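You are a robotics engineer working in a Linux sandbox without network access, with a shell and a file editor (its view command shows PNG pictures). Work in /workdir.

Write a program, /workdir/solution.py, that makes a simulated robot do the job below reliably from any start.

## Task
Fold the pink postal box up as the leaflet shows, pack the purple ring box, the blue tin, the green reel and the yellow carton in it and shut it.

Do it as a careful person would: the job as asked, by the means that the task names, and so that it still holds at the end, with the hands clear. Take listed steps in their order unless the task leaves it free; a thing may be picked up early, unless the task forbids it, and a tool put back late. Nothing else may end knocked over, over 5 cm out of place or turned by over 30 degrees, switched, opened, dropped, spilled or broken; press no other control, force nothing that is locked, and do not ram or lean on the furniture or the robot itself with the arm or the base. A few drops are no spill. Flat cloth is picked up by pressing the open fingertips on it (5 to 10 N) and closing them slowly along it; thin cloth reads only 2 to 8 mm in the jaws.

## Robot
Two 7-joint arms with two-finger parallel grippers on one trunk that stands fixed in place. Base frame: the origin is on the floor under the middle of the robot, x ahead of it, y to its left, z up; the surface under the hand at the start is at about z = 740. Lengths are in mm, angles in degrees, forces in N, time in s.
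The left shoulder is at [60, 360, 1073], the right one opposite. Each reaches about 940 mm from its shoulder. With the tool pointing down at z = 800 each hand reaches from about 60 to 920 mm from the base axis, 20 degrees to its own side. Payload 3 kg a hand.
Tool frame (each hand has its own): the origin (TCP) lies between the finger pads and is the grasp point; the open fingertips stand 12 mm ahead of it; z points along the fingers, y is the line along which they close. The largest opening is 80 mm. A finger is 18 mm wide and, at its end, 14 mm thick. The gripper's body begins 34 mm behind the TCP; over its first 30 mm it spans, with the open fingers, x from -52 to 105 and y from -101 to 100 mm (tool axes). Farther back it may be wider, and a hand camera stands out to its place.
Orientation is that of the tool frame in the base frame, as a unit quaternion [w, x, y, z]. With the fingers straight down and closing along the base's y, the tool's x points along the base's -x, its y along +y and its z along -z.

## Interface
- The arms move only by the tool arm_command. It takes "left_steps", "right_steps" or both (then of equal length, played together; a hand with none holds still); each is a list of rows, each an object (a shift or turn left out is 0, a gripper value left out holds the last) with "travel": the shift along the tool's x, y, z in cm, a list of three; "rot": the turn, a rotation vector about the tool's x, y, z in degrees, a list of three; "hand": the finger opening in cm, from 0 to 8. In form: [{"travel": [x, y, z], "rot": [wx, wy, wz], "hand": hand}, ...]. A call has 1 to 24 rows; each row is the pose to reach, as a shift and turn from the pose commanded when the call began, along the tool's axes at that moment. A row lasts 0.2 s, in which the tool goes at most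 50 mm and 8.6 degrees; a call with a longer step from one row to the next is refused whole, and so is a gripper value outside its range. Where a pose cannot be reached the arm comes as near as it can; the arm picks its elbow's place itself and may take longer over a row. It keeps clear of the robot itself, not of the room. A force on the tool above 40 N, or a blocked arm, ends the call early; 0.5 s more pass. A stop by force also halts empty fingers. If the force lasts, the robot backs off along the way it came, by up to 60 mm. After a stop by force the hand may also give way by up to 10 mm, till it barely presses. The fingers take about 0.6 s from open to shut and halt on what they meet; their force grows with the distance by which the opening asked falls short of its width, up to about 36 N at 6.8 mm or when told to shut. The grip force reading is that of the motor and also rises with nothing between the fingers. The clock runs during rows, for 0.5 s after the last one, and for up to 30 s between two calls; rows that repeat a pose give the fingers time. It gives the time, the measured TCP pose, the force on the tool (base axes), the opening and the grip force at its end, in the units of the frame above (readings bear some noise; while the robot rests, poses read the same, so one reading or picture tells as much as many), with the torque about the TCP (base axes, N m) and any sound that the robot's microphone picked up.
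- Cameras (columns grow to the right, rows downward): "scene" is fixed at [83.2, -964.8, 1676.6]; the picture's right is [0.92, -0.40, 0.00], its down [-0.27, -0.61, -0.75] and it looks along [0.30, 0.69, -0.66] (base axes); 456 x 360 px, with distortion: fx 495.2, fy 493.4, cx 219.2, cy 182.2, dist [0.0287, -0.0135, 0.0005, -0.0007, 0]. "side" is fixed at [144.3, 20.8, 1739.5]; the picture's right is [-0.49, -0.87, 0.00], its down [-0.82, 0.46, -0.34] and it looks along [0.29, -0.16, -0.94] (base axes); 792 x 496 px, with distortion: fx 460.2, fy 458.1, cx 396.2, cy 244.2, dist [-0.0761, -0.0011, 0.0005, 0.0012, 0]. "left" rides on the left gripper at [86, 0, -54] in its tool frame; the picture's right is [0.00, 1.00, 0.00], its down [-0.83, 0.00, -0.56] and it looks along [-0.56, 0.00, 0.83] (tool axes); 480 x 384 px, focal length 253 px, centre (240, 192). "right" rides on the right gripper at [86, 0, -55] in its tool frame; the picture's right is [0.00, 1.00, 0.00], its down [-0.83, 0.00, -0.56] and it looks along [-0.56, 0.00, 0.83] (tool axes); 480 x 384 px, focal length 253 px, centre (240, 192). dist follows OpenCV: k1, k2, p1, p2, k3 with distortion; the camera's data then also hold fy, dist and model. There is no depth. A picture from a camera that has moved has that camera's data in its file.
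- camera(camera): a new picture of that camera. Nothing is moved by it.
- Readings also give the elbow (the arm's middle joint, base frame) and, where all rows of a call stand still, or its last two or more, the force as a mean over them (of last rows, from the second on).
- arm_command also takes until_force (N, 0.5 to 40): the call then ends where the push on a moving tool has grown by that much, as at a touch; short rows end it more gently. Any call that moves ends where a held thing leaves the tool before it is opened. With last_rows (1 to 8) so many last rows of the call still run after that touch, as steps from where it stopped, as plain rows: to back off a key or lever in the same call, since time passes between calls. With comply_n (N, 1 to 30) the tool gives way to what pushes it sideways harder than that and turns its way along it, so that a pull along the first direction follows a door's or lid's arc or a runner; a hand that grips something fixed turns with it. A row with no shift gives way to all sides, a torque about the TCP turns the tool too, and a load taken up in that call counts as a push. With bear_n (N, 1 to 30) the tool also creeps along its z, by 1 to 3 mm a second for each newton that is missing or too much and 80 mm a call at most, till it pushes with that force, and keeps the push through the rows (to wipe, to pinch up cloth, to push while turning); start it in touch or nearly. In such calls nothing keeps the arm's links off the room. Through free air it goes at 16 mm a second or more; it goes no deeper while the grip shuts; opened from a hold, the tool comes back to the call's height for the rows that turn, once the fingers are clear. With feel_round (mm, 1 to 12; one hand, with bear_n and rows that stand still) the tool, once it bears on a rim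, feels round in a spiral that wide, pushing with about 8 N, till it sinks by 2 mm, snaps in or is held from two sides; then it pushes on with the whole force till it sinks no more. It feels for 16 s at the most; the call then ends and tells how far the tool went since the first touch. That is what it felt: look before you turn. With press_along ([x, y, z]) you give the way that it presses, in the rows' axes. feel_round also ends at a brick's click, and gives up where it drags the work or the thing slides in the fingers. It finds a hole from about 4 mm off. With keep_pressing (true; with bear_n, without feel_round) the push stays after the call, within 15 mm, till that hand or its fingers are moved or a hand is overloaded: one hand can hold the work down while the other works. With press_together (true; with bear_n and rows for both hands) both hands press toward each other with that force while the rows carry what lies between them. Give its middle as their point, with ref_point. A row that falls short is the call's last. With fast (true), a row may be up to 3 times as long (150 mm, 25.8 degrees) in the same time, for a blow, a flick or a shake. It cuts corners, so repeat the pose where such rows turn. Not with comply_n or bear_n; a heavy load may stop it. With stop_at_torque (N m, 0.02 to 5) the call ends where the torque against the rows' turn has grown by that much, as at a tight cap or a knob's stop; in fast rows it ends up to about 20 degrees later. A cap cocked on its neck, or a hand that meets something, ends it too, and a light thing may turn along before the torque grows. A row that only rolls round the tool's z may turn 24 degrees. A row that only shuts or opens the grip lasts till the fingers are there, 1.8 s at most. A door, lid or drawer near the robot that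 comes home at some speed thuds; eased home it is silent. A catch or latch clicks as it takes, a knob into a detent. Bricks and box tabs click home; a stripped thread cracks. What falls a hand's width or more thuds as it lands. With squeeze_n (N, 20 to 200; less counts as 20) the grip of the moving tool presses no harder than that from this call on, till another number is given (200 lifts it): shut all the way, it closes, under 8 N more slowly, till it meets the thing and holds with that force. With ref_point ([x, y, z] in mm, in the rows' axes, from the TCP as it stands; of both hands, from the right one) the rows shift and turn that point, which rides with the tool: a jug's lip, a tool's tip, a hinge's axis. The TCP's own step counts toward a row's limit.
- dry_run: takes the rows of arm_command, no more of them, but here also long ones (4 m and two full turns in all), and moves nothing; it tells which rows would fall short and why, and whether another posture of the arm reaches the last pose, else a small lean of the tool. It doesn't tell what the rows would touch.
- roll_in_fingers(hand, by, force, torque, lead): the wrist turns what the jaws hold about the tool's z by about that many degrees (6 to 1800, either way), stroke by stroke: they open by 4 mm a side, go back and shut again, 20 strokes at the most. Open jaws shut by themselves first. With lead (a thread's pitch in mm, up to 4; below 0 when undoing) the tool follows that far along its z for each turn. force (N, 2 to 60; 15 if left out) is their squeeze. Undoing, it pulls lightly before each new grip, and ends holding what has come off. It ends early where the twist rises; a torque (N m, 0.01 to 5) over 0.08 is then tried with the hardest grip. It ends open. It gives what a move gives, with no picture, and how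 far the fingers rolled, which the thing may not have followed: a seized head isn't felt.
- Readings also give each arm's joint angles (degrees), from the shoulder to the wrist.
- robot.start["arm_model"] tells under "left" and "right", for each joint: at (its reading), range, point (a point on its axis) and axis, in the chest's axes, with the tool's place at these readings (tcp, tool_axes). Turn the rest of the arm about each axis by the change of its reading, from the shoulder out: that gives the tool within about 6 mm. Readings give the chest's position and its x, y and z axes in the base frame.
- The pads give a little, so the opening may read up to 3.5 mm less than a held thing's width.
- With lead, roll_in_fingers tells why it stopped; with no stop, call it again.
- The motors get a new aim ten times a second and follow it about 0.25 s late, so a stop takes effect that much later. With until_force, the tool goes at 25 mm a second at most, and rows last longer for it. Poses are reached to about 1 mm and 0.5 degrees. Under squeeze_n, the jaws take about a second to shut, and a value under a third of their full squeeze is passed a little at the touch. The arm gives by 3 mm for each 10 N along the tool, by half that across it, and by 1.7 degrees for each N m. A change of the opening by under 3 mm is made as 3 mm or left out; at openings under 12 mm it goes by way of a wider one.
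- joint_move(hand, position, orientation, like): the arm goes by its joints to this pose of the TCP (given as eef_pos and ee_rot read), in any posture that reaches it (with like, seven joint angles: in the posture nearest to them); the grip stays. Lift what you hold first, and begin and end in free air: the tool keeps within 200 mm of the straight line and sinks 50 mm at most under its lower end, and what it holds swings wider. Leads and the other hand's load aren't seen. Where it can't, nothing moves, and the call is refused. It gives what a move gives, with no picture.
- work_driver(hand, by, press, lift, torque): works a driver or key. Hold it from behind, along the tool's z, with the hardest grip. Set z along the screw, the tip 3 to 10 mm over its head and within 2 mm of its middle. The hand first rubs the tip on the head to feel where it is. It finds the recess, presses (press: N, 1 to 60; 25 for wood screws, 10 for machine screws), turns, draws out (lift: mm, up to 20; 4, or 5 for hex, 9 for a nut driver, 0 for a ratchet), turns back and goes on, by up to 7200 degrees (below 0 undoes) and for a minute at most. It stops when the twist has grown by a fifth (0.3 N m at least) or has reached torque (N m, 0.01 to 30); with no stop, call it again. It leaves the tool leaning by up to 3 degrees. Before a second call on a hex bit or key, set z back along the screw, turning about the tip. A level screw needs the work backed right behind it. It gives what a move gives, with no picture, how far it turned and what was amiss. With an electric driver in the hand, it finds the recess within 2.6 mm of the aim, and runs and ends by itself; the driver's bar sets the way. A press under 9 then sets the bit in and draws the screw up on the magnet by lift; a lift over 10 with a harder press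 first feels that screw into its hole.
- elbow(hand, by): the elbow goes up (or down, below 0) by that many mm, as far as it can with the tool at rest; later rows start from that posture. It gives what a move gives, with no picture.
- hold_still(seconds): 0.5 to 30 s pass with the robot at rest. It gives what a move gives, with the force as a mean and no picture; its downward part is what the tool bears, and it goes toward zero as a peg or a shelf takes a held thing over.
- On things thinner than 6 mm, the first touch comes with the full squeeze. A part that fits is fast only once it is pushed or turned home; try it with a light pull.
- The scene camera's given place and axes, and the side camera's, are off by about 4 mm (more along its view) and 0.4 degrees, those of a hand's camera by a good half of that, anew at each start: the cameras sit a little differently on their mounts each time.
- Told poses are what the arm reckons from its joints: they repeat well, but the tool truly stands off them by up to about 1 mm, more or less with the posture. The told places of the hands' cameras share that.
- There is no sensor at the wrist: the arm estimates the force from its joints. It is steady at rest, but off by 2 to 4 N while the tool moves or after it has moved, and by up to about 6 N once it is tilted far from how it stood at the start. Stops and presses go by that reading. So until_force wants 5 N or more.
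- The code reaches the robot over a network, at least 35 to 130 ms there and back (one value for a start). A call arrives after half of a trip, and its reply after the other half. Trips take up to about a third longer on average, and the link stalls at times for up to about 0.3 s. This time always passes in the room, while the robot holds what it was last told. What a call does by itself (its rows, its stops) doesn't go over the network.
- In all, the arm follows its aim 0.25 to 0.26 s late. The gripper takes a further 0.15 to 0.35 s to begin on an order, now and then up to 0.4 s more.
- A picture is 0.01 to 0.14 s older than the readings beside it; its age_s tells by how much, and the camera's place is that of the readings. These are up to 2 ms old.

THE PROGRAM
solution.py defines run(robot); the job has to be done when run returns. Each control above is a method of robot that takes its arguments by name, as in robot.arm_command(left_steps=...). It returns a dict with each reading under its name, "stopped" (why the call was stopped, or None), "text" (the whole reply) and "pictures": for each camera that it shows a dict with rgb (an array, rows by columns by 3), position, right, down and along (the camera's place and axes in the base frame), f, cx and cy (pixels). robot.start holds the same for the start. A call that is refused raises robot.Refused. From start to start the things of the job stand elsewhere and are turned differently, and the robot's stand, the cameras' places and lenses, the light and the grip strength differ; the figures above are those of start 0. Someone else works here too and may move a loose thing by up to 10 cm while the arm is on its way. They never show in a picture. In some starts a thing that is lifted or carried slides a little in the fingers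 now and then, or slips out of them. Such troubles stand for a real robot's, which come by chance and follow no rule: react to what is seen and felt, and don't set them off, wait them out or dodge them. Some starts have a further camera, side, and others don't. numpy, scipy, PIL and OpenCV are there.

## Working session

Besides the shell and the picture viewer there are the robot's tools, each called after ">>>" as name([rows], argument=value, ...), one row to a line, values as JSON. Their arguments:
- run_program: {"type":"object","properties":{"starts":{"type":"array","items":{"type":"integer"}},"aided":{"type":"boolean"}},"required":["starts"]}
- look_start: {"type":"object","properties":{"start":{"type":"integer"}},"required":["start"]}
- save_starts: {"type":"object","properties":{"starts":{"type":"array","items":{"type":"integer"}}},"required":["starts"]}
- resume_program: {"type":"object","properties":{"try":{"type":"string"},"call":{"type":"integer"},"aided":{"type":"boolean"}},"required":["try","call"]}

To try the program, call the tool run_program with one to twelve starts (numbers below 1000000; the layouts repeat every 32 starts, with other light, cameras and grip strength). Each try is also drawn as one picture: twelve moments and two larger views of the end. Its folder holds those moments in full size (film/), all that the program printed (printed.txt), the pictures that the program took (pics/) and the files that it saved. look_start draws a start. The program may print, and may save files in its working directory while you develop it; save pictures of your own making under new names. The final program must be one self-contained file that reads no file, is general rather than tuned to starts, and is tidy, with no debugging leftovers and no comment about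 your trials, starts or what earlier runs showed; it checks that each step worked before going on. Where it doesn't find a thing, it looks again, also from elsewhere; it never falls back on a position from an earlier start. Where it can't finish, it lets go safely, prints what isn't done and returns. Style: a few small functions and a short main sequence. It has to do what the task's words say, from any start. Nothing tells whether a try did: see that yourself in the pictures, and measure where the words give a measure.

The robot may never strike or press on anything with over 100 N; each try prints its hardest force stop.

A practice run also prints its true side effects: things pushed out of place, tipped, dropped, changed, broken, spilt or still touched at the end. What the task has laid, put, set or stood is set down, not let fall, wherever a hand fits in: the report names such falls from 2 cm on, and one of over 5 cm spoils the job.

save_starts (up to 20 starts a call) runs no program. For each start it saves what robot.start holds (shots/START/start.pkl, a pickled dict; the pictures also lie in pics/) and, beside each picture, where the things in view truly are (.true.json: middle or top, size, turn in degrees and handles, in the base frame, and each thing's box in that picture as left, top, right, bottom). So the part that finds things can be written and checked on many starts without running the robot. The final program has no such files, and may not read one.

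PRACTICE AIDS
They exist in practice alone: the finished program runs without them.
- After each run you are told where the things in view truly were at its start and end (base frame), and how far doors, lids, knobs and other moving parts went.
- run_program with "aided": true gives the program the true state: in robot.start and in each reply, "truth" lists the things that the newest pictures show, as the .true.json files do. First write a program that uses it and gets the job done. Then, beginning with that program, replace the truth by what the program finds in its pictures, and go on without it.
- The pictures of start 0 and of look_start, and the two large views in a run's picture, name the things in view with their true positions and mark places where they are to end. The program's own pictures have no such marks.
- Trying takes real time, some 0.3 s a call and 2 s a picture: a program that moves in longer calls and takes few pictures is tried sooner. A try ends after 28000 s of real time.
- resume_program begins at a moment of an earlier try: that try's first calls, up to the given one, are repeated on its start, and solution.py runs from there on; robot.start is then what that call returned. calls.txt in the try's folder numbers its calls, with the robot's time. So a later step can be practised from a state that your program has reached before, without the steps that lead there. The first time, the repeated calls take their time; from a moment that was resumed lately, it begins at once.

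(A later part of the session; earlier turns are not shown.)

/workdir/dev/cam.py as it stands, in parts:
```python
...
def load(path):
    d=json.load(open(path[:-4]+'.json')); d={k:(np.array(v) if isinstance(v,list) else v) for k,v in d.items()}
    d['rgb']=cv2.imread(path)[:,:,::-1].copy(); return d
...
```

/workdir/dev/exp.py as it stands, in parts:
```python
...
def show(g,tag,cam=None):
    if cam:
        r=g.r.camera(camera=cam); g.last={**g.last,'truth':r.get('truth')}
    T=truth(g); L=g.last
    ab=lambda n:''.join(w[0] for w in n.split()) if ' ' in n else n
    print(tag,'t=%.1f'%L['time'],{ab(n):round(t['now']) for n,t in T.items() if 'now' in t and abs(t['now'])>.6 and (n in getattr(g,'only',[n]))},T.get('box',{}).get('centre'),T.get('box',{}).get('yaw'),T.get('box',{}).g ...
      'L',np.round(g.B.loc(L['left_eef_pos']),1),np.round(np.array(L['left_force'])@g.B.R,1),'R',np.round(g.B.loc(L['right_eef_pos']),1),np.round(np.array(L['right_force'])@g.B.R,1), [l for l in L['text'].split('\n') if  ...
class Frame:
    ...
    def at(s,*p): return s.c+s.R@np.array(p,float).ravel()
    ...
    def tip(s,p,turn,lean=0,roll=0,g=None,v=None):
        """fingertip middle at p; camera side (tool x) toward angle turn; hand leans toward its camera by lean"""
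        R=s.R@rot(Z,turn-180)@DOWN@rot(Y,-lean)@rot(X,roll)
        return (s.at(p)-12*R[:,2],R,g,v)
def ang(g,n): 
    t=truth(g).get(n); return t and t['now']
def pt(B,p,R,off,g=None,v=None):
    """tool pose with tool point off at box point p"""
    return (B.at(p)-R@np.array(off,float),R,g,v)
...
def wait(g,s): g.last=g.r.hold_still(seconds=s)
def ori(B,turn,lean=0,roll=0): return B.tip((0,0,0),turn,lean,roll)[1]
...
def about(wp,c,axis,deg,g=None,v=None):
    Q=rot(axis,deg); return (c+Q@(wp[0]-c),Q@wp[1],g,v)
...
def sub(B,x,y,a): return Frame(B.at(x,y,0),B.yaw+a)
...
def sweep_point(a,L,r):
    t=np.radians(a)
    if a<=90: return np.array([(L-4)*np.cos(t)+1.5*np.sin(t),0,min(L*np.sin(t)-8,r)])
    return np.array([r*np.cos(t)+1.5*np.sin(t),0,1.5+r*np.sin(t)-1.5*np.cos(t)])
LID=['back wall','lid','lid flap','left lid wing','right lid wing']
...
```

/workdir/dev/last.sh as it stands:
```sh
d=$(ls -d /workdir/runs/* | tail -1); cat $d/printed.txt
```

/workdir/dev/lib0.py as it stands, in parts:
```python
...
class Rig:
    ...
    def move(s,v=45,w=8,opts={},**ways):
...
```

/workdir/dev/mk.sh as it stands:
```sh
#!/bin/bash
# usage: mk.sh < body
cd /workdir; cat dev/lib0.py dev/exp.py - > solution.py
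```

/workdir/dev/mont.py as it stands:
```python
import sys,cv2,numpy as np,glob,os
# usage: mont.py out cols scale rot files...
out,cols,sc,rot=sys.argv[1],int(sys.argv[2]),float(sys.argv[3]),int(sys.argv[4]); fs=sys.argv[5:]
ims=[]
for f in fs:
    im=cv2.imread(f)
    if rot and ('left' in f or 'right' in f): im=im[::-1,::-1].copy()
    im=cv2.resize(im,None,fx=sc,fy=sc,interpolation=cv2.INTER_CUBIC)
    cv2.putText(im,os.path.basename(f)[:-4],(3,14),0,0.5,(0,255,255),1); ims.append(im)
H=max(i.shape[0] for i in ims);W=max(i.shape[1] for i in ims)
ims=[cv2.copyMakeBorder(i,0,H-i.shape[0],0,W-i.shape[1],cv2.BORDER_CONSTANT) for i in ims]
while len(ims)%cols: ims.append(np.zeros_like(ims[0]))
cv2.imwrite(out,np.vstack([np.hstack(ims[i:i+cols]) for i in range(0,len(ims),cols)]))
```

>>> resume_program(try="033_start22", call=158, aided=true)

```text
start 22: the program ran to its end; ended at 381 s after 21 calls; force stops 0; side effects: none; picture: runs/034_start22/film.png
truly, at the start (base frame, mm): pink postal box middle [580.0, -26.0, 741.0], turned -88.0 degrees; purple ring box middle [626.0, 265.0, 755.0], turned -69.0 degrees; pink postal box inside top [581.0, -26.0, 743.0], turned -88.0 degrees; blue tin middle [763.0, 136.0, 751.0], turned -147.0 degrees; green reel middle [684.0, -227.0, 750.0], turned -128.0 degrees; yellow carton middle [505.0, -239.0, 751.0], turned 91.0 degrees; pink postal box right front ear middle [494.0, -147.0, 741.0], turned to -0.0 degrees (shut 90.0, open 0.0); pink postal box right side middle [584.0, -144.0, 741.0], turned to 0.0 degrees (shut 90.0, open 0.0); pink postal box left back ear middle [662.0, 96.0, 741.0], turned to 0.0 degrees (shut 90.0, open 0.0); pink postal box left side middle [575.0, 92.0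, 741.0], turned to 0.0 degrees (shut 90.0, open 0.0); pink postal box left lid wing middle [749.0, 89.0, 741.0], turned to 0.0 degrees (shut 90.0, open 0.0); pink postal box right back ear middle [672.0, -140.0, 741.0], turned to 0.0 degrees (shut 90.0, open 0.0); pink postal box left front ear middle [485.0, 88.0, 741.0], turned to -0.0 degrees (shut 90.0, open 0.0); pink postal box front wall middle [491.0, -29.0, 741.0], turned to -0.0 degrees (shut 90.0, open 0.0); pink postal box wall top middle [467.0, -30.0, 741.0], turned to -0.0 degrees (shut 90.0, open 0.0); pink postal box inner wall middle [442.0, -31.0, 741.0], turned to 0.0 degrees (shut 90.0, open 0.0)
truly, at the end (base frame, mm): pink postal box middle [508.0, -22.0, 781.0], turned -88.0 degrees; purple ring box middle [626.0, 265.0, 755.0], turned -69.0 degrees; pink postal box inside top [510.0, -22.0, 782.0], turned -88.0 degrees; blue tin middle [763.0, 136.0, 751.0], turned -147.0 degrees; green reel middle [684.0, -227.0, 750.0], turned -128.0 degrees; yellow carton middle [505.0, -239.0, 751.0], turned 91.0 degrees; pink postal box left lid wing middle [666.0, 72.0, 757.0], turned to 98.4 degrees (shut 90.0, open 0.0); pink postal box right lid wing middle [671.0, -107.0, 757.0], turned to 98.5 degrees (shut 90.0, open 0.0); pink postal box left back ear middle [570.0, 52.0, 760.0], turned to 89.1 degrees (shut 90.0, open 0.0); pink postal box right back ear middle [575.0, -92.0, 761.0], turned to 88.2 degrees (shut 90.0, open 0.0); pink postal box lid middle [666.0, -17.0, 742.0], turned to -0.0 degrees (shut 90.0, open 0.0); pink postal box lid flap middle [738.0, -15.0, 755.0], turned to 52.9 degrees (shut 90.0, open 0.0); pink postal box left side middle [518.0, 75.0, 799.0], turned to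 90.8 degrees (shut 90.0, open 0.0); pink postal box right side middle [524.0, -118.0, 799.0], turned to 88.9 degrees (shut 90.0, open 0.0); pink postal box back wall middle [583.0, -20.0, 742.0], turned to 36.8 degrees (shut 90.0, open 0.0); pink postal box wall top middle [483.0, -22.0, 854.0], turned to 86.4 degrees (shut 90.0, open 0.0)
truly, parts that move: pink postal box right front ear turns from 90 (shut) to 0 (open) degrees: -0 at the start, -0 to -0 on the way, -0 at the end; pink postal box right side turns from 90 (shut) to 0 (open) degrees: 0 at the start, 0 to 89 on the way, 88.9 at the end; pink postal box left back ear turns from 90 (shut) to 0 (open) degrees: 0 at the start, 0 to 89.1 on the way, 89.1 at the end; pink postal box left side turns from 90 (shut) to 0 (open) degrees: 0 at the start, 0 to 90.9 on the way, 90.8 at the end; pink postal box left lid wing turns from 90 (shut) to 0 (open) degrees: 0 at the start, 0 to 170.4 on the way, 98.4 at the end; pink postal box right back ear turns from 90 (shut) to 0 (open) degrees: 0 at the start, 0 to 88.2 on the way, 88.2 at the end; pink postal box left front ear turns from 90 (shut) to 0 (open) degrees: -0 at the start, -0 to -0 on the way, -0 at the end; pink postal box front wall turns from 90 (shut) to 0 (open) degrees: -0 at the start, -0 to 89.3 on the way, 89.3 at the end
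} [514.0, -24.0, 782.0] -88.0 37 L [-57.7 179.6  16.8] [-1.7 -9.4 20.8] R [ 49.8 234.6  16.6] [-0.5  3.3 -1.2] []
flap t=349.9 {'llw': 14, 'lf': 30, 'rlw': 15, 'bw': 37} [514.0, -24.0, 782.0] -88.0 37 L [-57.7 179.6  16.8] [-1.5 -9.1 20.4] R [ 49.9 231.3  24.6] [-0.5  4.8 -1.6] []
flap t=351.1 {'llw': 14, 'lf': 52, 'rlw': 15, 'bw': 37} [514.0, -24.0, 782.0] -88.0 37 L [-57.4 179.4  16.8] [-2.1 -9.1 20.6] R [ 50.3 222.1  35.3] [-1.2  5.3 -1.9] []
flap t=353.8 {'llw': 14, 'lf': 92, 'rlw': 15, 'bw': 37} [510.0, -20.0, 782.0] -90.0 37 L [-56.2 177.7  16.9] [ -0.4 -11.2  21.1] R [ 52.2 194.6  35.3] [ 0.4 19.2  8. ] []
flap t=355.0 {'llw': 14, 'lf': 93, 'rlw': 15, 'bw': 37} [510.0, -20.0, 782.0] -90.0 37 L [-56.3 177.5  16.9] [ -0.1 -10.9  20.2] R [ 52.2 194.4  34.3] [ 4.7 19.8 21.2] []
held t=358.7 {'llw': 14, 'lf': 93, 'rlw': 15, 'bw': 37} [510.0, -20.0, 782.0] -90.0 37 L [-56.3 177.4  16.9] [ -0.3 -11.2  20.5] R [ 52.2 194.3  34.3] [ 4.5 19.5 21.5] []
flap off t=361.1 {'llw': 14, 'lf': 53, 'bw': 37, 'rlw': 15} [510.0, -20.0, 782.0] -90.0 37 L [-56.5 178.   17. ] [-0.5 -9.7 19.8] R [ 49.7 212.5  91. ] [-2.  -1.4 -0.9] []
end t=362.8 {'lf': 53, 'llw': 14, 'rlw': 15, 'bw': 37} [510.0, -20.0, 782.0] -90.0 37 L [-57.9 179.4 100.8] [ 3.4 -0.  -0.5] R [ 49.8 214.1  91.3] [-1.6 -0.6 -1. ] []
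wings t=367.6 {'llw': 14, 'rlw': 16, 'lf': 53, 'bw': 37} [510.0, -20.0, 782.0] -89.0 37 L [-134.8  183.9   13.5] [-3.1 -1.2  1.8] R [135.  184.2  13.3] [ 4.5 -0.1 -1.1] []
wings t=368.9 {'llw': 30, 'rlw': 31, 'lf': 53, 'bw': 37} [510.0, -20.0, 781.0] -89.0 36 L [-131.4  183.4   24. ] [-6.2 -1.4  0.8] R [131.4 184.5  23.6] [ 5.9 -0.6 -0.8] []
wings t=370.1 {'llw': 56, 'rlw': 57, 'lf': 53, 'bw': 37} [510.0, -19.0, 781.0] -90.0 37 L [-121.5  183.    34.7] [-5.4 -0.8  0.5] R [120.9 184.1  34.3] [ 5.9  0.2 -2.1] []
wings t=372.8 {'llw': 145, 'rlw': 147, 'lf': 53, 'bw': 37} [508.0, -22.0, 781.0] -88.0 37 L [-83.8 183.3  27.6] [ 0.7 -1.2  4. ] R [ 83.6 184.1  25.7] [ 1.9 -1.5  3.1] []
wings t=374.2 {'llw': 170, 'rlw': 171, 'lf': 53, 'bw': 37} [508.0, -22.0, 781.0] -88.0 37 L [-79.4 183.3  17.7] [ 1.7 -1.5  8.3] R [ 79.7 184.2  17.2] [ 0.4 -4.5  7.8] []
held t=377.8 {'llw': 170, 'rlw': 171, 'lf': 53, 'bw': 37} [508.0, -22.0, 781.0] -88.0 37 L [-79.3 183.3  17.7] [ 2.  -1.3  8.1] R [ 79.7 184.2  17.2] [ 0.4 -4.3  7.7] []
off t=380.6 {'llw': 98, 'rlw': 98, 'lf': 53, 'bw': 37} [508.0, -22.0, 781.0] -88.0 37 L [-111.5  182.4  102.8] [-0.3 -0.4  0.1] R [111.2 184.1 101.6] [-1.1 -2.1 -0.6] []
```

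```bash
cd /workdir; bash dev/last.sh | cut -c1-200 | head -9; tail -2 runs/034_start22/calls.txt
```

```text
0 t=338.9 {'llw': 14, 'rlw': 15, 'lf': 15, 'bw': 37} [514.0, -24.0, 782.0] -88.0 37 L [-110.3  182.4  102. ] [ 1.4 -2.   0.3] R [113.  183.4 102.2] [ 0.1 -0.  -3. ] []
held t=344.4 {'llw': 14, 'lf': 15, 'bw': 37, 'rlw': 15} [514.0, -24.0, 782.0] -88.0 37 L [-57.8 179.6  16.8] [-2.6 -7.3 19.6] R [ 50.2 290.7 102.3] [-0.3  0.6 -0.2] []
flap t=348.9 {'llw': 14, 'lf': 16, 'rlw': 15, 'bw': 37} [514.0, -24.0, 782.0] -88.0 37 L [-57.7 179.6  16.8] [-1.7 -9.4 20.8] R [ 49.8 234.6  16.6] [-0.5  3.3 -1.2] []
flap t=349.9 {'llw': 14, 'lf': 30, 'rlw': 15, 'bw': 37} [514.0, -24.0, 782.0] -88.0 37 L [-57.7 179.6  16.8] [-1.5 -9.1 20.4] R [ 49.9 231.3  24.6] [-0.5  4.8 -1.6] []
flap t=351.1 {'llw': 14, 'lf': 52, 'rlw': 15, 'bw': 37} [514.0, -24.0, 782.0] -88.0 37 L [-57.4 179.4  16.8] [-2.1 -9.1 20.6] R [ 50.3 222.1  35.3] [-1.2  5.3 -1.9] []
flap t=353.8 {'llw': 14, 'lf': 92, 'rlw': 15, 'bw': 37} [510.0, -20.0, 782.0] -90.0 37 L [-56.2 177.7  16.9] [ -0.4 -11.2  21.1] R [ 52.2 194.6  35.3] [ 0.4 19.2  8. ] []
flap t=355.0 {'llw': 14, 'lf': 93, 'rlw': 15, 'bw': 37} [510.0, -20.0, 782.0] -90.0 37 L [-56.3 177.5  16.9] [ -0.1 -10.9  20.2] R [ 52.2 194.4  34.3] [ 4.7 19.8 21.2] []
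held t=358.7 {'llw': 14, 'lf': 93, 'rlw': 15, 'bw': 37} [510.0, -20.0, 782.0] -90.0 37 L [-56.3 177.4  16.9] [ -0.3 -11.2  20.5] R [ 52.2 194.3  34.3] [ 4.5 19.5 21.5] []
flap off t=361.1 {'llw': 14, 'lf': 53, 'bw': 37, 'rlw': 15} [510.0, -20.0, 782.0] -90.0 37 L [-56.5 178.   17. ] [-0.5 -9.7 19.8] R [ 49.7 212.5  91. ] [-2.  -1.4 -0.9] []
178 380.6 s arm_command
179 380.8 s camera
```

```bash
cd /workdir; dev/mk.sh <<'E'
def run(robot):
    g=Rig(robot); B=g.B=Frame((496,-23,740),-88); g.only=LID; show(g,'0','right')
    H=lambda z,v=None:B.tip((-58,160,z),180,6,g=20,v=v)
    F=sub(B,55,233,90); R=ori(F,270); w=50
    P=lambda p,v=6:pt(F,p,R,(0,-w/2,12),w,v)
    g.move(left=[H(90)],right=[P((35,0,70),30)])
    g.move(left=[H(20,20),H(8,5),H(-4,2)],right=[P((35,0,15),15)]); show(g,'held')
    for aa in ((45,60),(75,90,110,130,150),(165,175,185)):
        g.move(right=[P(np.maximum(sweep_point(a,35,22),(-99,0,0))) for a in aa]); show(g,'flap')
    wait(g,3); show(g,'held')
    g.move(right=[P(sweep_point(a,35,22),10) for a in (160,130,100,85)]+[P((10,0,80),20)]); show(g,'flap off')
    g.move(left=[H(90,20)]); show(g,'end')
    # rock back
    G=lambda d,w,v=None:(lambda q:(q[0]-d*q[1][:,2],q[1],w,v))(B.tip((-96.5,0,20),90,-20))
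    c=B.at(0,66.5,1.5); ax=B.R@[-1,0,0]; a0=ang(g,'back wall')
    g.move(left=[H(170),about(G(60,0),c,ax,a0,g=24),about(G(0,0),c,ax,a0,g=24,v=15)],right=[B.tip((200,100,150),0)])
    g.move(left=[about(G(0,0),c,ax,a0,g=0)]*4); show(g,'grip'); print(g.last['left_opening'])
    g.move(left=[about(G(0,0),c,ax,a,v=10) for a in np.linspace(a0,0,6)]); show(g,'down')
    g.move(left=[G(0,24)]*4+[G(70,24,20)]); show(g,'free','side')
E
```

```text
(no output)
```

>>> resume_program(try="034_start22", call=178, aided=true)

```text
start 22: the program ran to its end; ended at 409 s after 14 calls; force stops 0; side effects: none; picture: runs/035_start22/film.png
truly, at the start (base frame, mm): pink postal box middle [580.0, -26.0, 741.0], turned -88.0 degrees; purple ring box middle [626.0, 265.0, 755.0], turned -69.0 degrees; pink postal box inside top [581.0, -26.0, 743.0], turned -88.0 degrees; blue tin middle [763.0, 136.0, 751.0], turned -147.0 degrees; green reel middle [684.0, -227.0, 750.0], turned -128.0 degrees; yellow carton middle [505.0, -239.0, 751.0], turned 91.0 degrees; pink postal box right front ear middle [494.0, -147.0, 741.0], turned to -0.0 degrees (shut 90.0, open 0.0); pink postal box right side middle [584.0, -144.0, 741.0], turned to 0.0 degrees (shut 90.0, open 0.0); pink postal box left back ear middle [662.0, 96.0, 741.0], turned to 0.0 degrees (shut 90.0, open 0.0); pink postal box left side middle [575.0, 92.0, 741.0], turned to 0.0 degrees (shut 90.0, open 0.0); pink postal box left lid wing middle [749.0, 89.0, 741.0], turned to 0.0 degrees (shut 90.0, open 0.0); pink postal box right back ear middle [672.0, -140.0, 741.0], turned to 0.0 degrees (shut 90.0, open 0.0); pink postal box left front ear middle [485.0, 88.0, 741.0], turned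 to -0.0 degrees (shut 90.0, open 0.0); pink postal box front wall middle [491.0, -29.0, 741.0], turned to -0.0 degrees (shut 90.0, open 0.0); pink postal box wall top middle [467.0, -30.0, 741.0], turned to -0.0 degrees (shut 90.0, open 0.0); pink postal box inner wall middle [442.0, -31.0, 741.0], turned to 0.0 degrees (shut 90.0, open 0.0)
truly, at the end (base frame, mm): pink postal box middle [495.0, -23.0, 741.0], turned -88.0 degrees; purple ring box middle [626.0, 265.0, 755.0], turned -69.0 degrees; pink postal box inside top [497.0, -23.0, 743.0], turned -88.0 degrees; blue tin middle [763.0, 136.0, 751.0], turned -147.0 degrees; green reel middle [684.0, -227.0, 750.0], turned -128.0 degrees; yellow carton middle [505.0, -239.0, 751.0], turned 91.0 degrees; pink postal box left side middle [492.0, 73.0, 763.0], turned to 90.4 degrees (shut 90.0, open 0.0); pink postal box wall top middle [431.0, -25.0, 785.0], turned to 86.4 degrees (shut 90.0, open 0.0); pink postal box left back ear middle [556.0, 51.0, 763.0], turned to 89.1 degrees (shut 90.0, open 0.0); pink postal box inner wall middle [435.0, -25.0, 764.0], turned to 92.7 degrees (shut 90.0, open 0.0); pink postal box front wall middle [428.0, -25.0, 763.0], turned to 89.3 degrees (shut 90.0, open 0.0); pink postal box right lid wing middle [642.0, -108.0, 817.0], turned to 98.4 degrees (shut 90.0, open 0.0); pink postal box back wall middle [579.0, -21.0, 754.0], turned to 35.8 degrees (shut 90.0, open 0.0); pink postal box left lid wing middle [637.0, 71.0, 817.0], turned to 98.3 degrees (shut 90.0, open 0.0); pink postal box right back ear middle [561.0, -94.0, 763.0], turned to 88.2 degrees (shut 90.0, open 0.0); pink postal box right side middle [498.0, -120.0, 763.0], turned to 88.9 degrees (shut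 90.0, open 0.0)
truly, parts that move: pink postal box right front ear turns from 90 (shut) to 0 (open) degrees: -0 at the start, -0 to -0 on the way, -0 at the end; pink postal box right side turns from 90 (shut) to 0 (open) degrees: 0 at the start, 0 to 88.9 on the way, 88.9 at the end; pink postal box left back ear turns from 90 (shut) to 0 (open) degrees: 0 at the start, 0 to 89.1 on the way, 89.1 at the end; pink postal box left side turns from 90 (shut) to 0 (open) degrees: 0 at the start, 0 to 90.8 on the way, 90.4 at the end; pink postal box left lid wing turns from 90 (shut) to 0 (open) degrees: 0 at the start, 0 to 170.4 on the way, 98.3 at the end; pink postal box right back ear turns from 90 (shut) to 0 (open) degrees: 0 at the start, 0 to 88.2 on the way, 88.2 at the end; pink postal box left front ear turns from 90 (shut) to 0 (open) degrees: -0 at the start, -0 to -0 on the way, -0 at the end; pink postal box front wall turns from 90 (shut) to 0 (open) degrees: -0 at the start, -0 to 89.3 on the way, 89.3 at the end
0 t=380.6 {'llw': 98, 'rlw': 98, 'lf': 53, 'bw': 37} [508.0, -22.0, 781.0] -88.0 37 L [-110.4  187.2  102.5] [-0.3 -0.4  0.1] R [112.5 189.8 101.6] [-1.1 -2.1 -0.6] []
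held t=385.2 {'llw': 98, 'lf': 53, 'rlw': 98, 'bw': 37} [508.0, -22.0, 781.0] -88.0 37 L [-58.7 160.8  15.7] [-2.9 -7.3 16.9] R [ 54.5 242.5  27.4] [-0.4  0.  -1.3] []
flap t=386.9 {'llw': 98, 'lf': 61, 'rlw': 98, 'bw': 37} [508.0, -22.0, 781.0] -88.0 37 L [-58.7 160.9  15.7] [-2.4 -7.1 17.2] R [ 54.4 224.4  34.1] [-0.4 -0.1 -0.5] []
flap t=389.5 {'llw': 98, 'rlw': 98, 'lf': 137, 'bw': 37} [508.0, -21.0, 781.0] -89.0 37 L [-58.3 160.8  15.7] [-2.  -7.2 17.3] R [ 54.8 190.6  28.6] [-0.1  1.6  4.6] []
flap t=390.8 {'llw': 98, 'rlw': 98, 'lf': 172, 'bw': 37} [508.0, -21.0, 781.0] -89.0 37 L [-58.3 160.8  15.8] [-1.9 -6.6 16.7] R [ 54.6 185.7  17.5] [ 0.6 -4.1  7.6] []
held t=394.4 {'llw': 98, 'rlw': 98, 'lf': 172, 'bw': 37} [508.0, -21.0, 781.0] -89.0 37 L [-58.3 160.8  15.8] [-1.6 -6.4 17. ] R [ 54.6 185.7  17.5] [ 0.7 -4.1  7.5] []
flap off t=396.8 {'llw': 98, 'lf': 99, 'rlw': 98, 'bw': 37} [508.0, -21.0, 781.0] -89.0 37 L [-58.3 160.9  15.7] [-1.5 -6.6 16.6] R [ 54.3 216.8  91.3] [-0.8  0.  -2.2] []
end t=398.5 {'llw': 98, 'lf': 99, 'rlw': 98, 'bw': 37} [508.0, -21.0, 781.0] -89.0 37 L [-59.  160.6 102.1] [ 3.  -0.8 -0.2] R [ 54.3 217.4  91.3] [-0.9 -0.6 -2.2] []
grip t=404.6 {'bw': 37, 'llw': 98, 'rlw': 98} [509.0, -22.0, 781.0] -88.0 37 L [-96.8  28.4  67. ] [ 2.2 -0.9  1. ] R [199.3 100.2 162. ] [-1.9 -1.6 -1.7] []
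2.7
down t=406.4 {'bw': 36, 'rlw': 98, 'llw': 98} [495.0, -23.0, 742.0] -88.0 0 L [-96.1  -4.3  31.4] [ 2.6 -0.5  1.4] R [199.3 100.2 162. ] [-0.4 -1.5 -1.9] []
free t=408.9 {'rlw': 98, 'bw': 36, 'llw': 98} [495.0, -23.0, 741.0] -88.0 0 L [-96.5 -27.6  95.9] [ 2.  -0.8  0.3] R [199.2 100.3 162. ] [-0.  -0.7 -0.7] []
```

```bash
cd /workdir; bash dev/last.sh | cut -c1-200 | head -6; tail -2 runs/035_start22/calls.txt
```

```text
0 t=380.6 {'llw': 98, 'rlw': 98, 'lf': 53, 'bw': 37} [508.0, -22.0, 781.0] -88.0 37 L [-110.4  187.2  102.5] [-0.3 -0.4  0.1] R [112.5 189.8 101.6] [-1.1 -2.1 -0.6] []
held t=385.2 {'llw': 98, 'lf': 53, 'rlw': 98, 'bw': 37} [508.0, -22.0, 781.0] -88.0 37 L [-58.7 160.8  15.7] [-2.9 -7.3 16.9] R [ 54.5 242.5  27.4] [-0.4  0.  -1.3] []
flap t=386.9 {'llw': 98, 'lf': 61, 'rlw': 98, 'bw': 37} [508.0, -22.0, 781.0] -88.0 37 L [-58.7 160.9  15.7] [-2.4 -7.1 17.2] R [ 54.4 224.4  34.1] [-0.4 -0.1 -0.5] []
flap t=389.5 {'llw': 98, 'rlw': 98, 'lf': 137, 'bw': 37} [508.0, -21.0, 781.0] -89.0 37 L [-58.3 160.8  15.7] [-2.  -7.2 17.3] R [ 54.8 190.6  28.6] [-0.1  1.6  4.6] []
flap t=390.8 {'llw': 98, 'rlw': 98, 'lf': 172, 'bw': 37} [508.0, -21.0, 781.0] -89.0 37 L [-58.3 160.8  15.8] [-1.9 -6.6 16.7] R [ 54.6 185.7  17.5] [ 0.6 -4.1  7.6] []
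held t=394.4 {'llw': 98, 'rlw': 98, 'lf': 172, 'bw': 37} [508.0, -21.0, 781.0] -89.0 37 L [-58.3 160.8  15.8] [-1.6 -6.4 17. ] R [ 54.6 185.7  17.5] [ 0.7 -4.1  7.5] []
191 408.9 s arm_command
192 409.0 s camera
```

```bash
cd /workdir
cat >> dev/exp.py <<'E'
def lid_point(a,r=98):
    t=np.radians(a)
    if a<=90: return np.array([66.5+164*np.cos(t)+1.5*np.sin(t),166*np.sin(t)-22])
    return np.array([66.5+r*np.cos(t)+1.5*np.sin(t),45+r*np.sin(t)-1.5*np.cos(t)])
E
dev/mk.sh <<'E'
def run(robot):
    g=Rig(robot); B=g.B=Frame((495,-23,740),-88); g.only=LID
    H=lambda z,v=None:B.tip((-88,-66,z),225,38,g=0,v=v)
    P=lambda yz,lean=0,v=12:pt(B,(20,*yz),ori(B,90,lean),(-9,0,12),0,v)
    g.move(left=[B.tip((-140,-60,120),225,20,g=0),H(70)],right=[P((150,190),8,40),P((222,170),8,40),P((222,75),8,25)]); show(g,'0','scene')
    g.move(left=[H(58,6),H(45,2)]); show(g,'held')
    for aa in ((36,45,55),(65,75),(90,105),(120,135),(145,)):
        g.move(right=[P(lid_point(a),np.interp(a,(50,90),(8,0))) for a in aa]); show(g,'%d'%aa[-1],'scene')
    g.move(left=[H(60,6),B.tip((-160,-110,110),225,38)])
    for aa in ((155,),(162,),(168,),(174,),(180,),(183,),(186,)):
        g.move(right=[P(lid_point(a),0,5) for a in aa]); show(g,'%d'%aa[-1],'scene')
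    wait(g,2)
    g.move(right=[P(lid_point(a),0,3) for a in (180,170)]); show(g,'170')
    g.move(right=[P(lid_point(a),0,8) for a in (150,)]); show(g,'150','scene')
E
```

```text
(no output)
```

>>> resume_program(try="035_start22", call=191, aided=true)

```text
start 22: the program ran to its end; ended at 446 s after 32 calls; force stops 0; side effects: none; picture: runs/036_start22/film.png
truly, at the start (base frame, mm): pink postal box middle [580.0, -26.0, 741.0], turned -88.0 degrees; purple ring box middle [626.0, 265.0, 755.0], turned -69.0 degrees; pink postal box inside top [581.0, -26.0, 743.0], turned -88.0 degrees; blue tin middle [763.0, 136.0, 751.0], turned -147.0 degrees; green reel middle [684.0, -227.0, 750.0], turned -128.0 degrees; yellow carton middle [505.0, -239.0, 751.0], turned 91.0 degrees; pink postal box right front ear middle [494.0, -147.0, 741.0], turned to -0.0 degrees (shut 90.0, open 0.0); pink postal box right side middle [584.0, -144.0, 741.0], turned to 0.0 degrees (shut 90.0, open 0.0); pink postal box left back ear middle [662.0, 96.0, 741.0], turned to 0.0 degrees (shut 90.0, open 0.0); pink postal box left side middle [575.0, 92.0, 741.0], turned to 0.0 degrees (shut 90.0, open 0.0); pink postal box left lid wing middle [749.0, 89.0, 741.0], turned to 0.0 degrees (shut 90.0, open 0.0); pink postal box right back ear middle [672.0, -140.0, 741.0], turned to 0.0 degrees (shut 90.0, open 0.0); pink postal box left front ear middle [485.0, 88.0, 741.0], turned to -0.0 degrees (shut 90.0, open 0.0); pink postal box front wall middle [491.0, -29.0, 741.0], turned to -0.0 degrees (shut 90.0, open 0.0); pink postal box wall top middle [467.0, -30.0, 741.0], turned to -0.0 degrees (shut 90.0, open 0.0); pink postal box inner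 wall middle [442.0, -31.0, 741.0], turned to 0.0 degrees (shut 90.0, open 0.0)
truly, at the end (base frame, mm): pink postal box middle [469.0, -21.0, 741.0], turned -88.0 degrees; purple ring box middle [626.0, 265.0, 755.0], turned -69.0 degrees; pink postal box inside top [470.0, -21.0, 743.0], turned -88.0 degrees; blue tin middle [763.0, 136.0, 751.0], turned -147.0 degrees; green reel middle [684.0, -227.0, 750.0], turned -128.0 degrees; yellow carton middle [505.0, -239.0, 751.0], turned 91.0 degrees; pink postal box left side middle [465.0, 75.0, 763.0], turned to 90.4 degrees (shut 90.0, open 0.0); pink postal box wall top middle [405.0, -23.0, 785.0], turned to 86.4 degrees (shut 90.0, open 0.0); pink postal box right back ear middle [535.0, -91.0, 763.0], turned to 88.2 degrees (shut 90.0, open 0.0); pink postal box right side middle [472.0, -118.0, 763.0], turned to 88.9 degrees (shut 90.0, open 0.0); pink postal box inner wall middle [409.0, -23.0, 764.0], turned to 92.7 degrees (shut 90.0, open 0.0); pink postal box back wall middle [553.0, -18.0, 754.0], turned to 34.1 degrees (shut 90.0, open 0.0); pink postal box front wall middle [402.0, -23.0, 763.0], turned to 89.3 degrees (shut 90.0, open 0.0); pink postal box right front ear middle [408.0, -93.0, 763.0], turned to 89.5 degrees (shut 90.0, open 0.0); pink postal box left back ear middle [530.0, 53.0, 763.0], turned to 89.1 degrees (shut 90.0, open 0.0); pink postal box lid middle [622.0, -16.0, 800.0], turned to -0.1 degrees (shut 90.0, open 0.0)
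truly, parts that move: pink postal box right front ear turns from 90 (shut) to 0 (open) degrees: -0 at the start, -0 to 89.5 on the way, 89.5 at the end; pink postal box right side turns from 90 (shut) to 0 (open) degrees: 0 at the start, 0 to 88.9 on the way, 88.9 at the end; pink postal box left back ear turns from 90 (shut) to 0 (open) degrees: 0 at the start, 0 to 89.1 on the way, 89.1 at the end; pink postal box left side turns from 90 (shut) to 0 (open) degrees: 0 at the start, 0 to 90.8 on the way, 90.4 at the end; pink postal box left lid wing turns from 90 (shut) to 0 (open) degrees: 0 at the start, 0 to 98.4 on the way, 98.3 at the end; pink postal box right back ear turns from 90 (shut) to 0 (open) degrees: 0 at the start, 0 to 88.2 on the way, 88.2 at the end; pink postal box left front ear turns from 90 (shut) to 0 (open) degrees: -0 at the start, -0 to -0 on the way, -0 at the end; pink postal box front wall turns from 90 (shut) to 0 (open) degrees: -0 at the start, -0 to 89.3 on the way, 89.3 at the end
2] [-1.2 -1.6 -0.8] []
NOTE ['hardest press of base, trunk or arm so far: 44 N']
135 t=425.7 {'bw': 34, 'rlw': 98} [469.0, -21.0, 741.0] -88.0 0 L [-116.5  -53.3  112.5] [ 3.  -1.9 -0.1] R [ 19.8   7.8 128. ] [-1.9 -1.5 -0.7] []
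NOTE ['hardest press of base, trunk or arm so far: 44 N']
145 t=426.9 {'bw': 34, 'rlw': 98} [469.0, -21.0, 741.0] -88.0 0 L [-116.5  -53.2  112.5] [ 3.1 -1.7 -0.4] R [ 19.7  -2.6 114.5] [-0.3 -0.5 -1.2] []
NOTE ['the left forearm leant on something, up to 47 N', 'hardest press of base, trunk or arm so far: 47 N']
STOPPED stopped in row 5 (left hand): the arm was blocked; the commanded pose is now the measured one
NOTE ['hardest press of base, trunk or arm so far: 47 N']
155 t=431.2 {'bw': 34, 'rlw': 98} [469.0, -21.0, 741.0] -88.0 0 L [-105.6  -62.4   96.4] [ 4.6 -1.7  1.9] R [ 19.8 -12.1  99.4] [-0.3 -0.8 -0.7] []
NOTE ['hardest press of base, trunk or arm so far: 47 N']
162 t=432.6 {'bw': 34, 'rlw': 98} [469.0, -21.0, 741.0] -88.0 0 L [-105.6  -62.3   96.4] [ 4.6 -1.7  1.9] R [ 19.2 -16.4  89.2] [-1.9 -1.   0.2] []
NOTE ['hardest press of base, trunk or arm so far: 47 N']
168 t=434.0 {'bw': 34, 'rlw': 98} [469.0, -21.0, 741.0] -88.0 0 L [-105.6  -62.3   96.4] [ 4.6 -1.6  2. ] R [ 19.6 -19.6  79. ] [-1.4  0.2  1.6] []
NOTE ['hardest press of base, trunk or arm so far: 47 N']
174 t=435.4 {'bw': 34, 'rlw': 98} [469.0, -21.0, 741.0] -88.0 0 L [-105.6  -62.4   96.4] [ 4.7 -1.8  2. ] R [ 19.6 -21.2  68.8] [-0.5 -0.4  0.8] []
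NOTE ['hardest press of base, trunk or arm so far: 47 N']
180 t=436.8 {'bw': 34, 'rlw': 98} [469.0, -21.0, 741.0] -88.0 0 L [-105.6  -62.3   96.4] [ 4.5 -1.7  2.1] R [ 20.2 -21.7  58.5] [-0.5 -1.1 -1.3] []
NOTE ['hardest press of base, trunk or arm so far: 47 N']
183 t=437.9 {'bw': 34, 'rlw': 98} [469.0, -21.0, 741.0] -88.0 0 L [-105.6  -62.3   96.3] [ 4.9 -1.5  1.9] R [ 20.1 -21.9  53.7] [-0.3  0.6 -0.7] []
NOTE ['hardest press of base, trunk or arm so far: 47 N']
186 t=439.1 {'bw': 34, 'rlw': 98} [469.0, -21.0, 741.0] -88.0 0 L [-105.6  -62.3   96.3] [ 4.6 -1.7  1.9] R [ 19.6 -21.2  48.4] [-2.2  0.1 -0.6] []
NOTE ['hardest press of base, trunk or arm so far: 47 N']
170 t=444.5 {'bw': 34, 'rlw': 98} [469.0, -21.0, 741.0] -88.0 0 L [-105.6  -62.4   96.4] [ 4.5 -2.   1.9] R [ 20.  -20.   75.3] [-0.4 -1.  -2.3] []
NOTE ['hardest press of base, trunk or arm so far: 47 N']
150 t=446.2 {'bw': 34, 'rlw': 98} [469.0, -21.0, 741.0] -88.0 0 L [-105.6  -62.3   96.4] [ 4.7 -1.8  1.9] R [ 19.8  -8.2 107.3] [-0.9 -2.2 -2.3] []
```

```bash
cd /workdir; bash dev/last.sh | cut -c1-200 | head -9
```

```text
NOTE ['the left forearm leant on something, up to 13 N']
STOPPED stopped in row 13 (left hand): the arm was blocked (forearm on something outside); the commanded pose is now the measured one
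0 t=412.9 {'lf': 99, 'rlw': 98, 'llw': 98} [495.0, -23.0, 741.0] -88.0 0 L [-124.   -47.6  117.7] [ 1.6 -0.1  0.9] R [ 37.1 153.3 197.2] [-1.4 -1.1 -1.9] []
NOTE ['the left forearm leant on something, up to 44 N', 'hardest press of base, trunk or arm so far: 44 N']
STOPPED stopped in row 3 (left hand): the arm was blocked (forearm on something outside); the commanded pose is now the measured one
held t=415.4 {'lf': 99, 'rlw': 98, 'llw': 98} [495.0, -23.0, 741.0] -88.0 0 L [-116.6  -53.2  112.4] [ 3.2 -2.7 -0.1] R [ 37.7 154.  197.5] [-1.2 -1.4 -0.9] []
NOTE ['hardest press of base, trunk or arm so far: 44 N']
55 t=419.4 {'lf': 100, 'rlw': 98, 'llw': 98, 'bw': 34} [474.0, -21.0, 746.0] -88.0 4 L [-116.4  -53.2  112.5] [ 2.8 -2.7  0.8] R [ 20.9 172.5 124.8] [-1.7  1.3 -3.2] []
NOTE ['hardest press of base, trunk or arm so far: 44 N']
```

View /workdir/runs/036_start22/film.png

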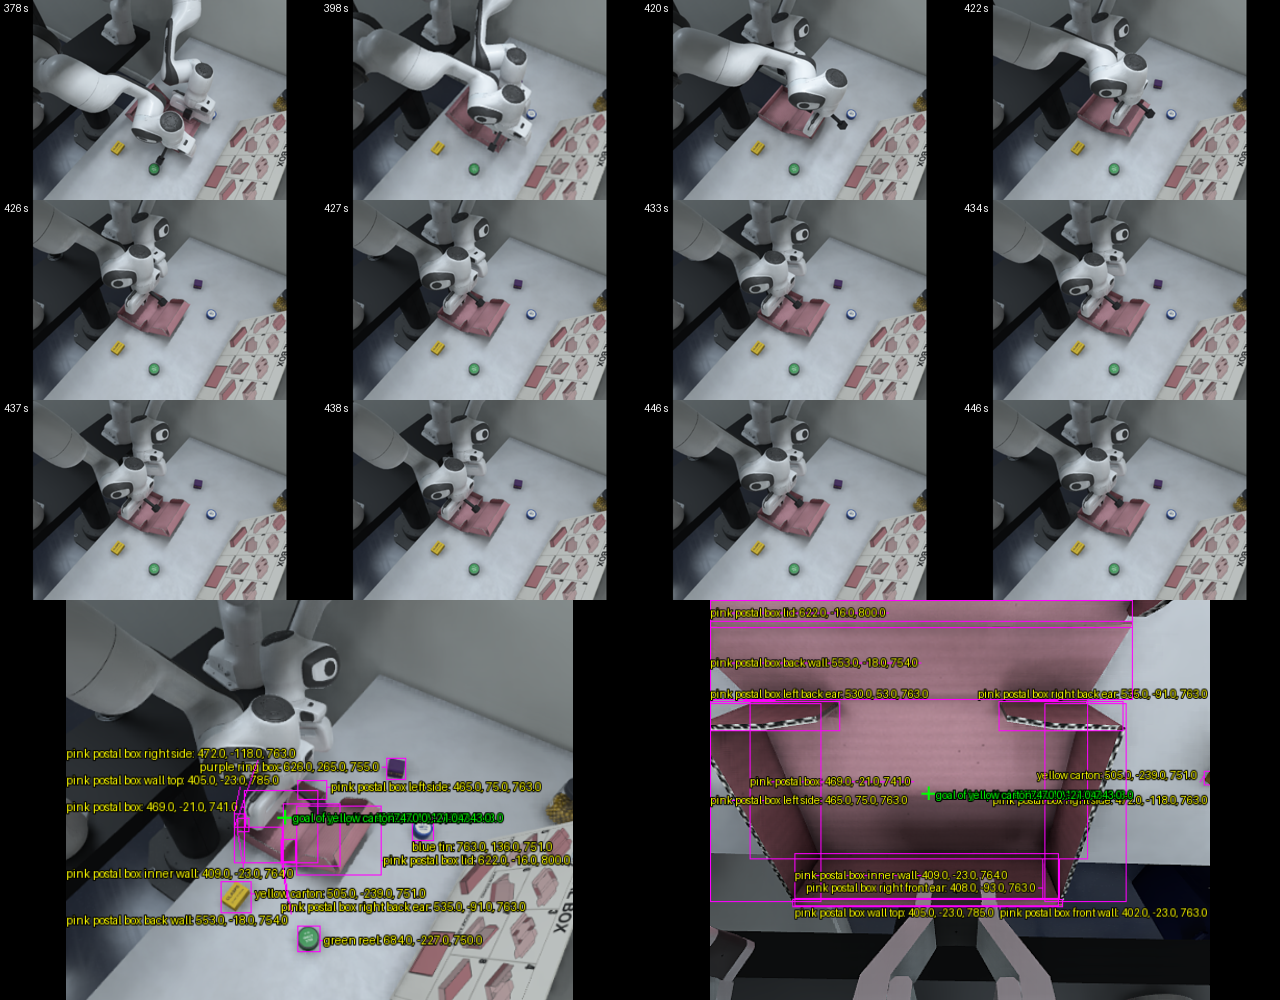

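```bash
cd /workdir; python - <<'E'
import pickle
d=pickle.load(open('shots/22/start.pkl','rb'))
import json
print(json.dumps(d['arm_model'],default=lambda x:x.tolist())[:2500]); print(d['text'][:1500])
E
```

```text
{"left": {"at": [7.01, 10.35, 5.3, 107.92, -1.04, 61.75, 12.75], "range": [[-164.0, 164.0], [-99.0, 99.0], [-164.0, 164.0], [6.0, 174.0], [-164.0, 164.0], [-33.0, 179.0], [-209.0, 119.0]], "point": [[60.0, 360.0, 0.0], [60.0, 360.0, 0.0], [116.3, 353.1, 310.9], [195.6, 335.6, 296.1], [564.0, 253.9, 187.2], [564.0, 253.9, 187.2], [649.9, 234.5, 80.3]], "axis": [[0.0, 0.0, -1.0], [0.1221, 0.9925, 0.0], [-0.1783, 0.0219, -0.9837], [0.2118, 0.9772, -0.0166], [-0.8595, 0.1943, 0.4729], [0.2202, 0.9755, -0.0006], [-0.0004, 0.0007, 1.0]], "slides": [false, false, false, false, false, false, false], "tcp": [650.0, 234.4, -19.7], "tool_axes": [[-1.0, -0.0005, -0.0004], [-0.0005, 1.0, -0.0007], [0.0004, -0.0007, -1.0]]}, "right": {"at": [9.02, -9.55, 5.53, 130.28, 1.04, 59.23, 13.92], "range": [[-164.0, 164.0], [-99.0, 99.0], [-164.0, 164.0], [6.0, 174.0], [-164.0, 164.0], [-33.0, 179.0], [-209.0, 119.0]], "point": [[60.0, -360.0, 0.0], [60.0, -360.0, 0.0], [8.2, -368.2, 311.6], [87.0, -347.7, 325.2], [447.8, -256.6, 199.7], [447.8, -256.6, 199.7], [533.2, -235.4, 92.7]], "axis": [[0.0, 0.0, 1.0], [-0.1568, 0.9876, 0.0], [-0.1638, -0.026, 0.9861], [-0.2499, 0.9681, -0.016], [0.834, 0.2068, -0.5116], [-0.2409, 0.9705, -0.0003], [0.0001, -0.0003, -1.0]], "slides": [false, false, false, false, false, false, false], "tcp": [533.2, -235.5, -7.3], "tool_axes": [[-1.0, -0.0004, -0.0001], [-0.0004, 1.0, -0.0003], [0.0001, -0.0003, -1.0]]}}
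time: 0.0
left_eef_pos: [650.2, 234.4, 1053.2]
left_ee_rot: [0.0, 0.0, 1.0, 0.0]
left_force: [0.0, 0.0, 0.0]
left_wrist_torque: [0.0, 0.0, 0.0]
left_opening: 80.1
left_gripper_force: 0.0
left_joint angles: [7.0, 10.3, 5.3, 107.9, -1.0, 61.7, 12.7]
left_elbow: [196.1, 336.0, 1369.0]
right_eef_pos: [533.3, -235.6, 1065.6]
right_ee_rot: [0.0, 0.0, 1.0, 0.0]
right_force: [0.0, 0.0, 0.0]
right_wrist_torque: [0.0, 0.0, 0.0]
right_opening: 80.1
right_gripper_force: 0.0
right_joint angles: [9.0, -9.5, 5.5, 130.3, 1.0, 59.2, 13.9]
right_elbow: [87.0, -348.0, 1398.0]
chest position: [-0.0, -0.0, 1073.1]
chest axes: [[1.0, 0.0, 0.0], [0.0, 1.0, 0.0], [0.0, 0.0, 1.0]]
```

```bash
cd /workdir; ls runs/036_start22/pics runs/036_start22/film; python dev/mont.py pics/m.png 2 1.6 0 runs/036_start22/pics/$(ls runs/036_start22/pics | grep png | head -1) shots/22/pics/000_side.png shots/22/pics/000_scene.png runs/036_start22/film/11*
```

```text
runs/036_start22/film:
00_378s.png
01_398s.png
02_420s.png
03_422s.png
04_426s.png
05_427s.png
06_433s.png
07_434s.png
08_437s.png
09_438s.png
10_446s.png
11_446s.png

runs/036_start22/pics:
253_scene.json
253_scene.png
256_scene.json
256_scene.png
258_scene.json
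258_scene.png
260_scene.json
260_scene.png
262_scene.json
262_scene.png
264_scene.json
264_scene.png
267_scene.json
267_scene.png
269_scene.json
269_scene.png
271_scene.json
271_scene.png
273_scene.json
273_scene.png
275_scene.json
275_scene.png
277_scene.json
277_scene.png
279_scene.json
279_scene.png
283_scene.json
283_scene.png
```

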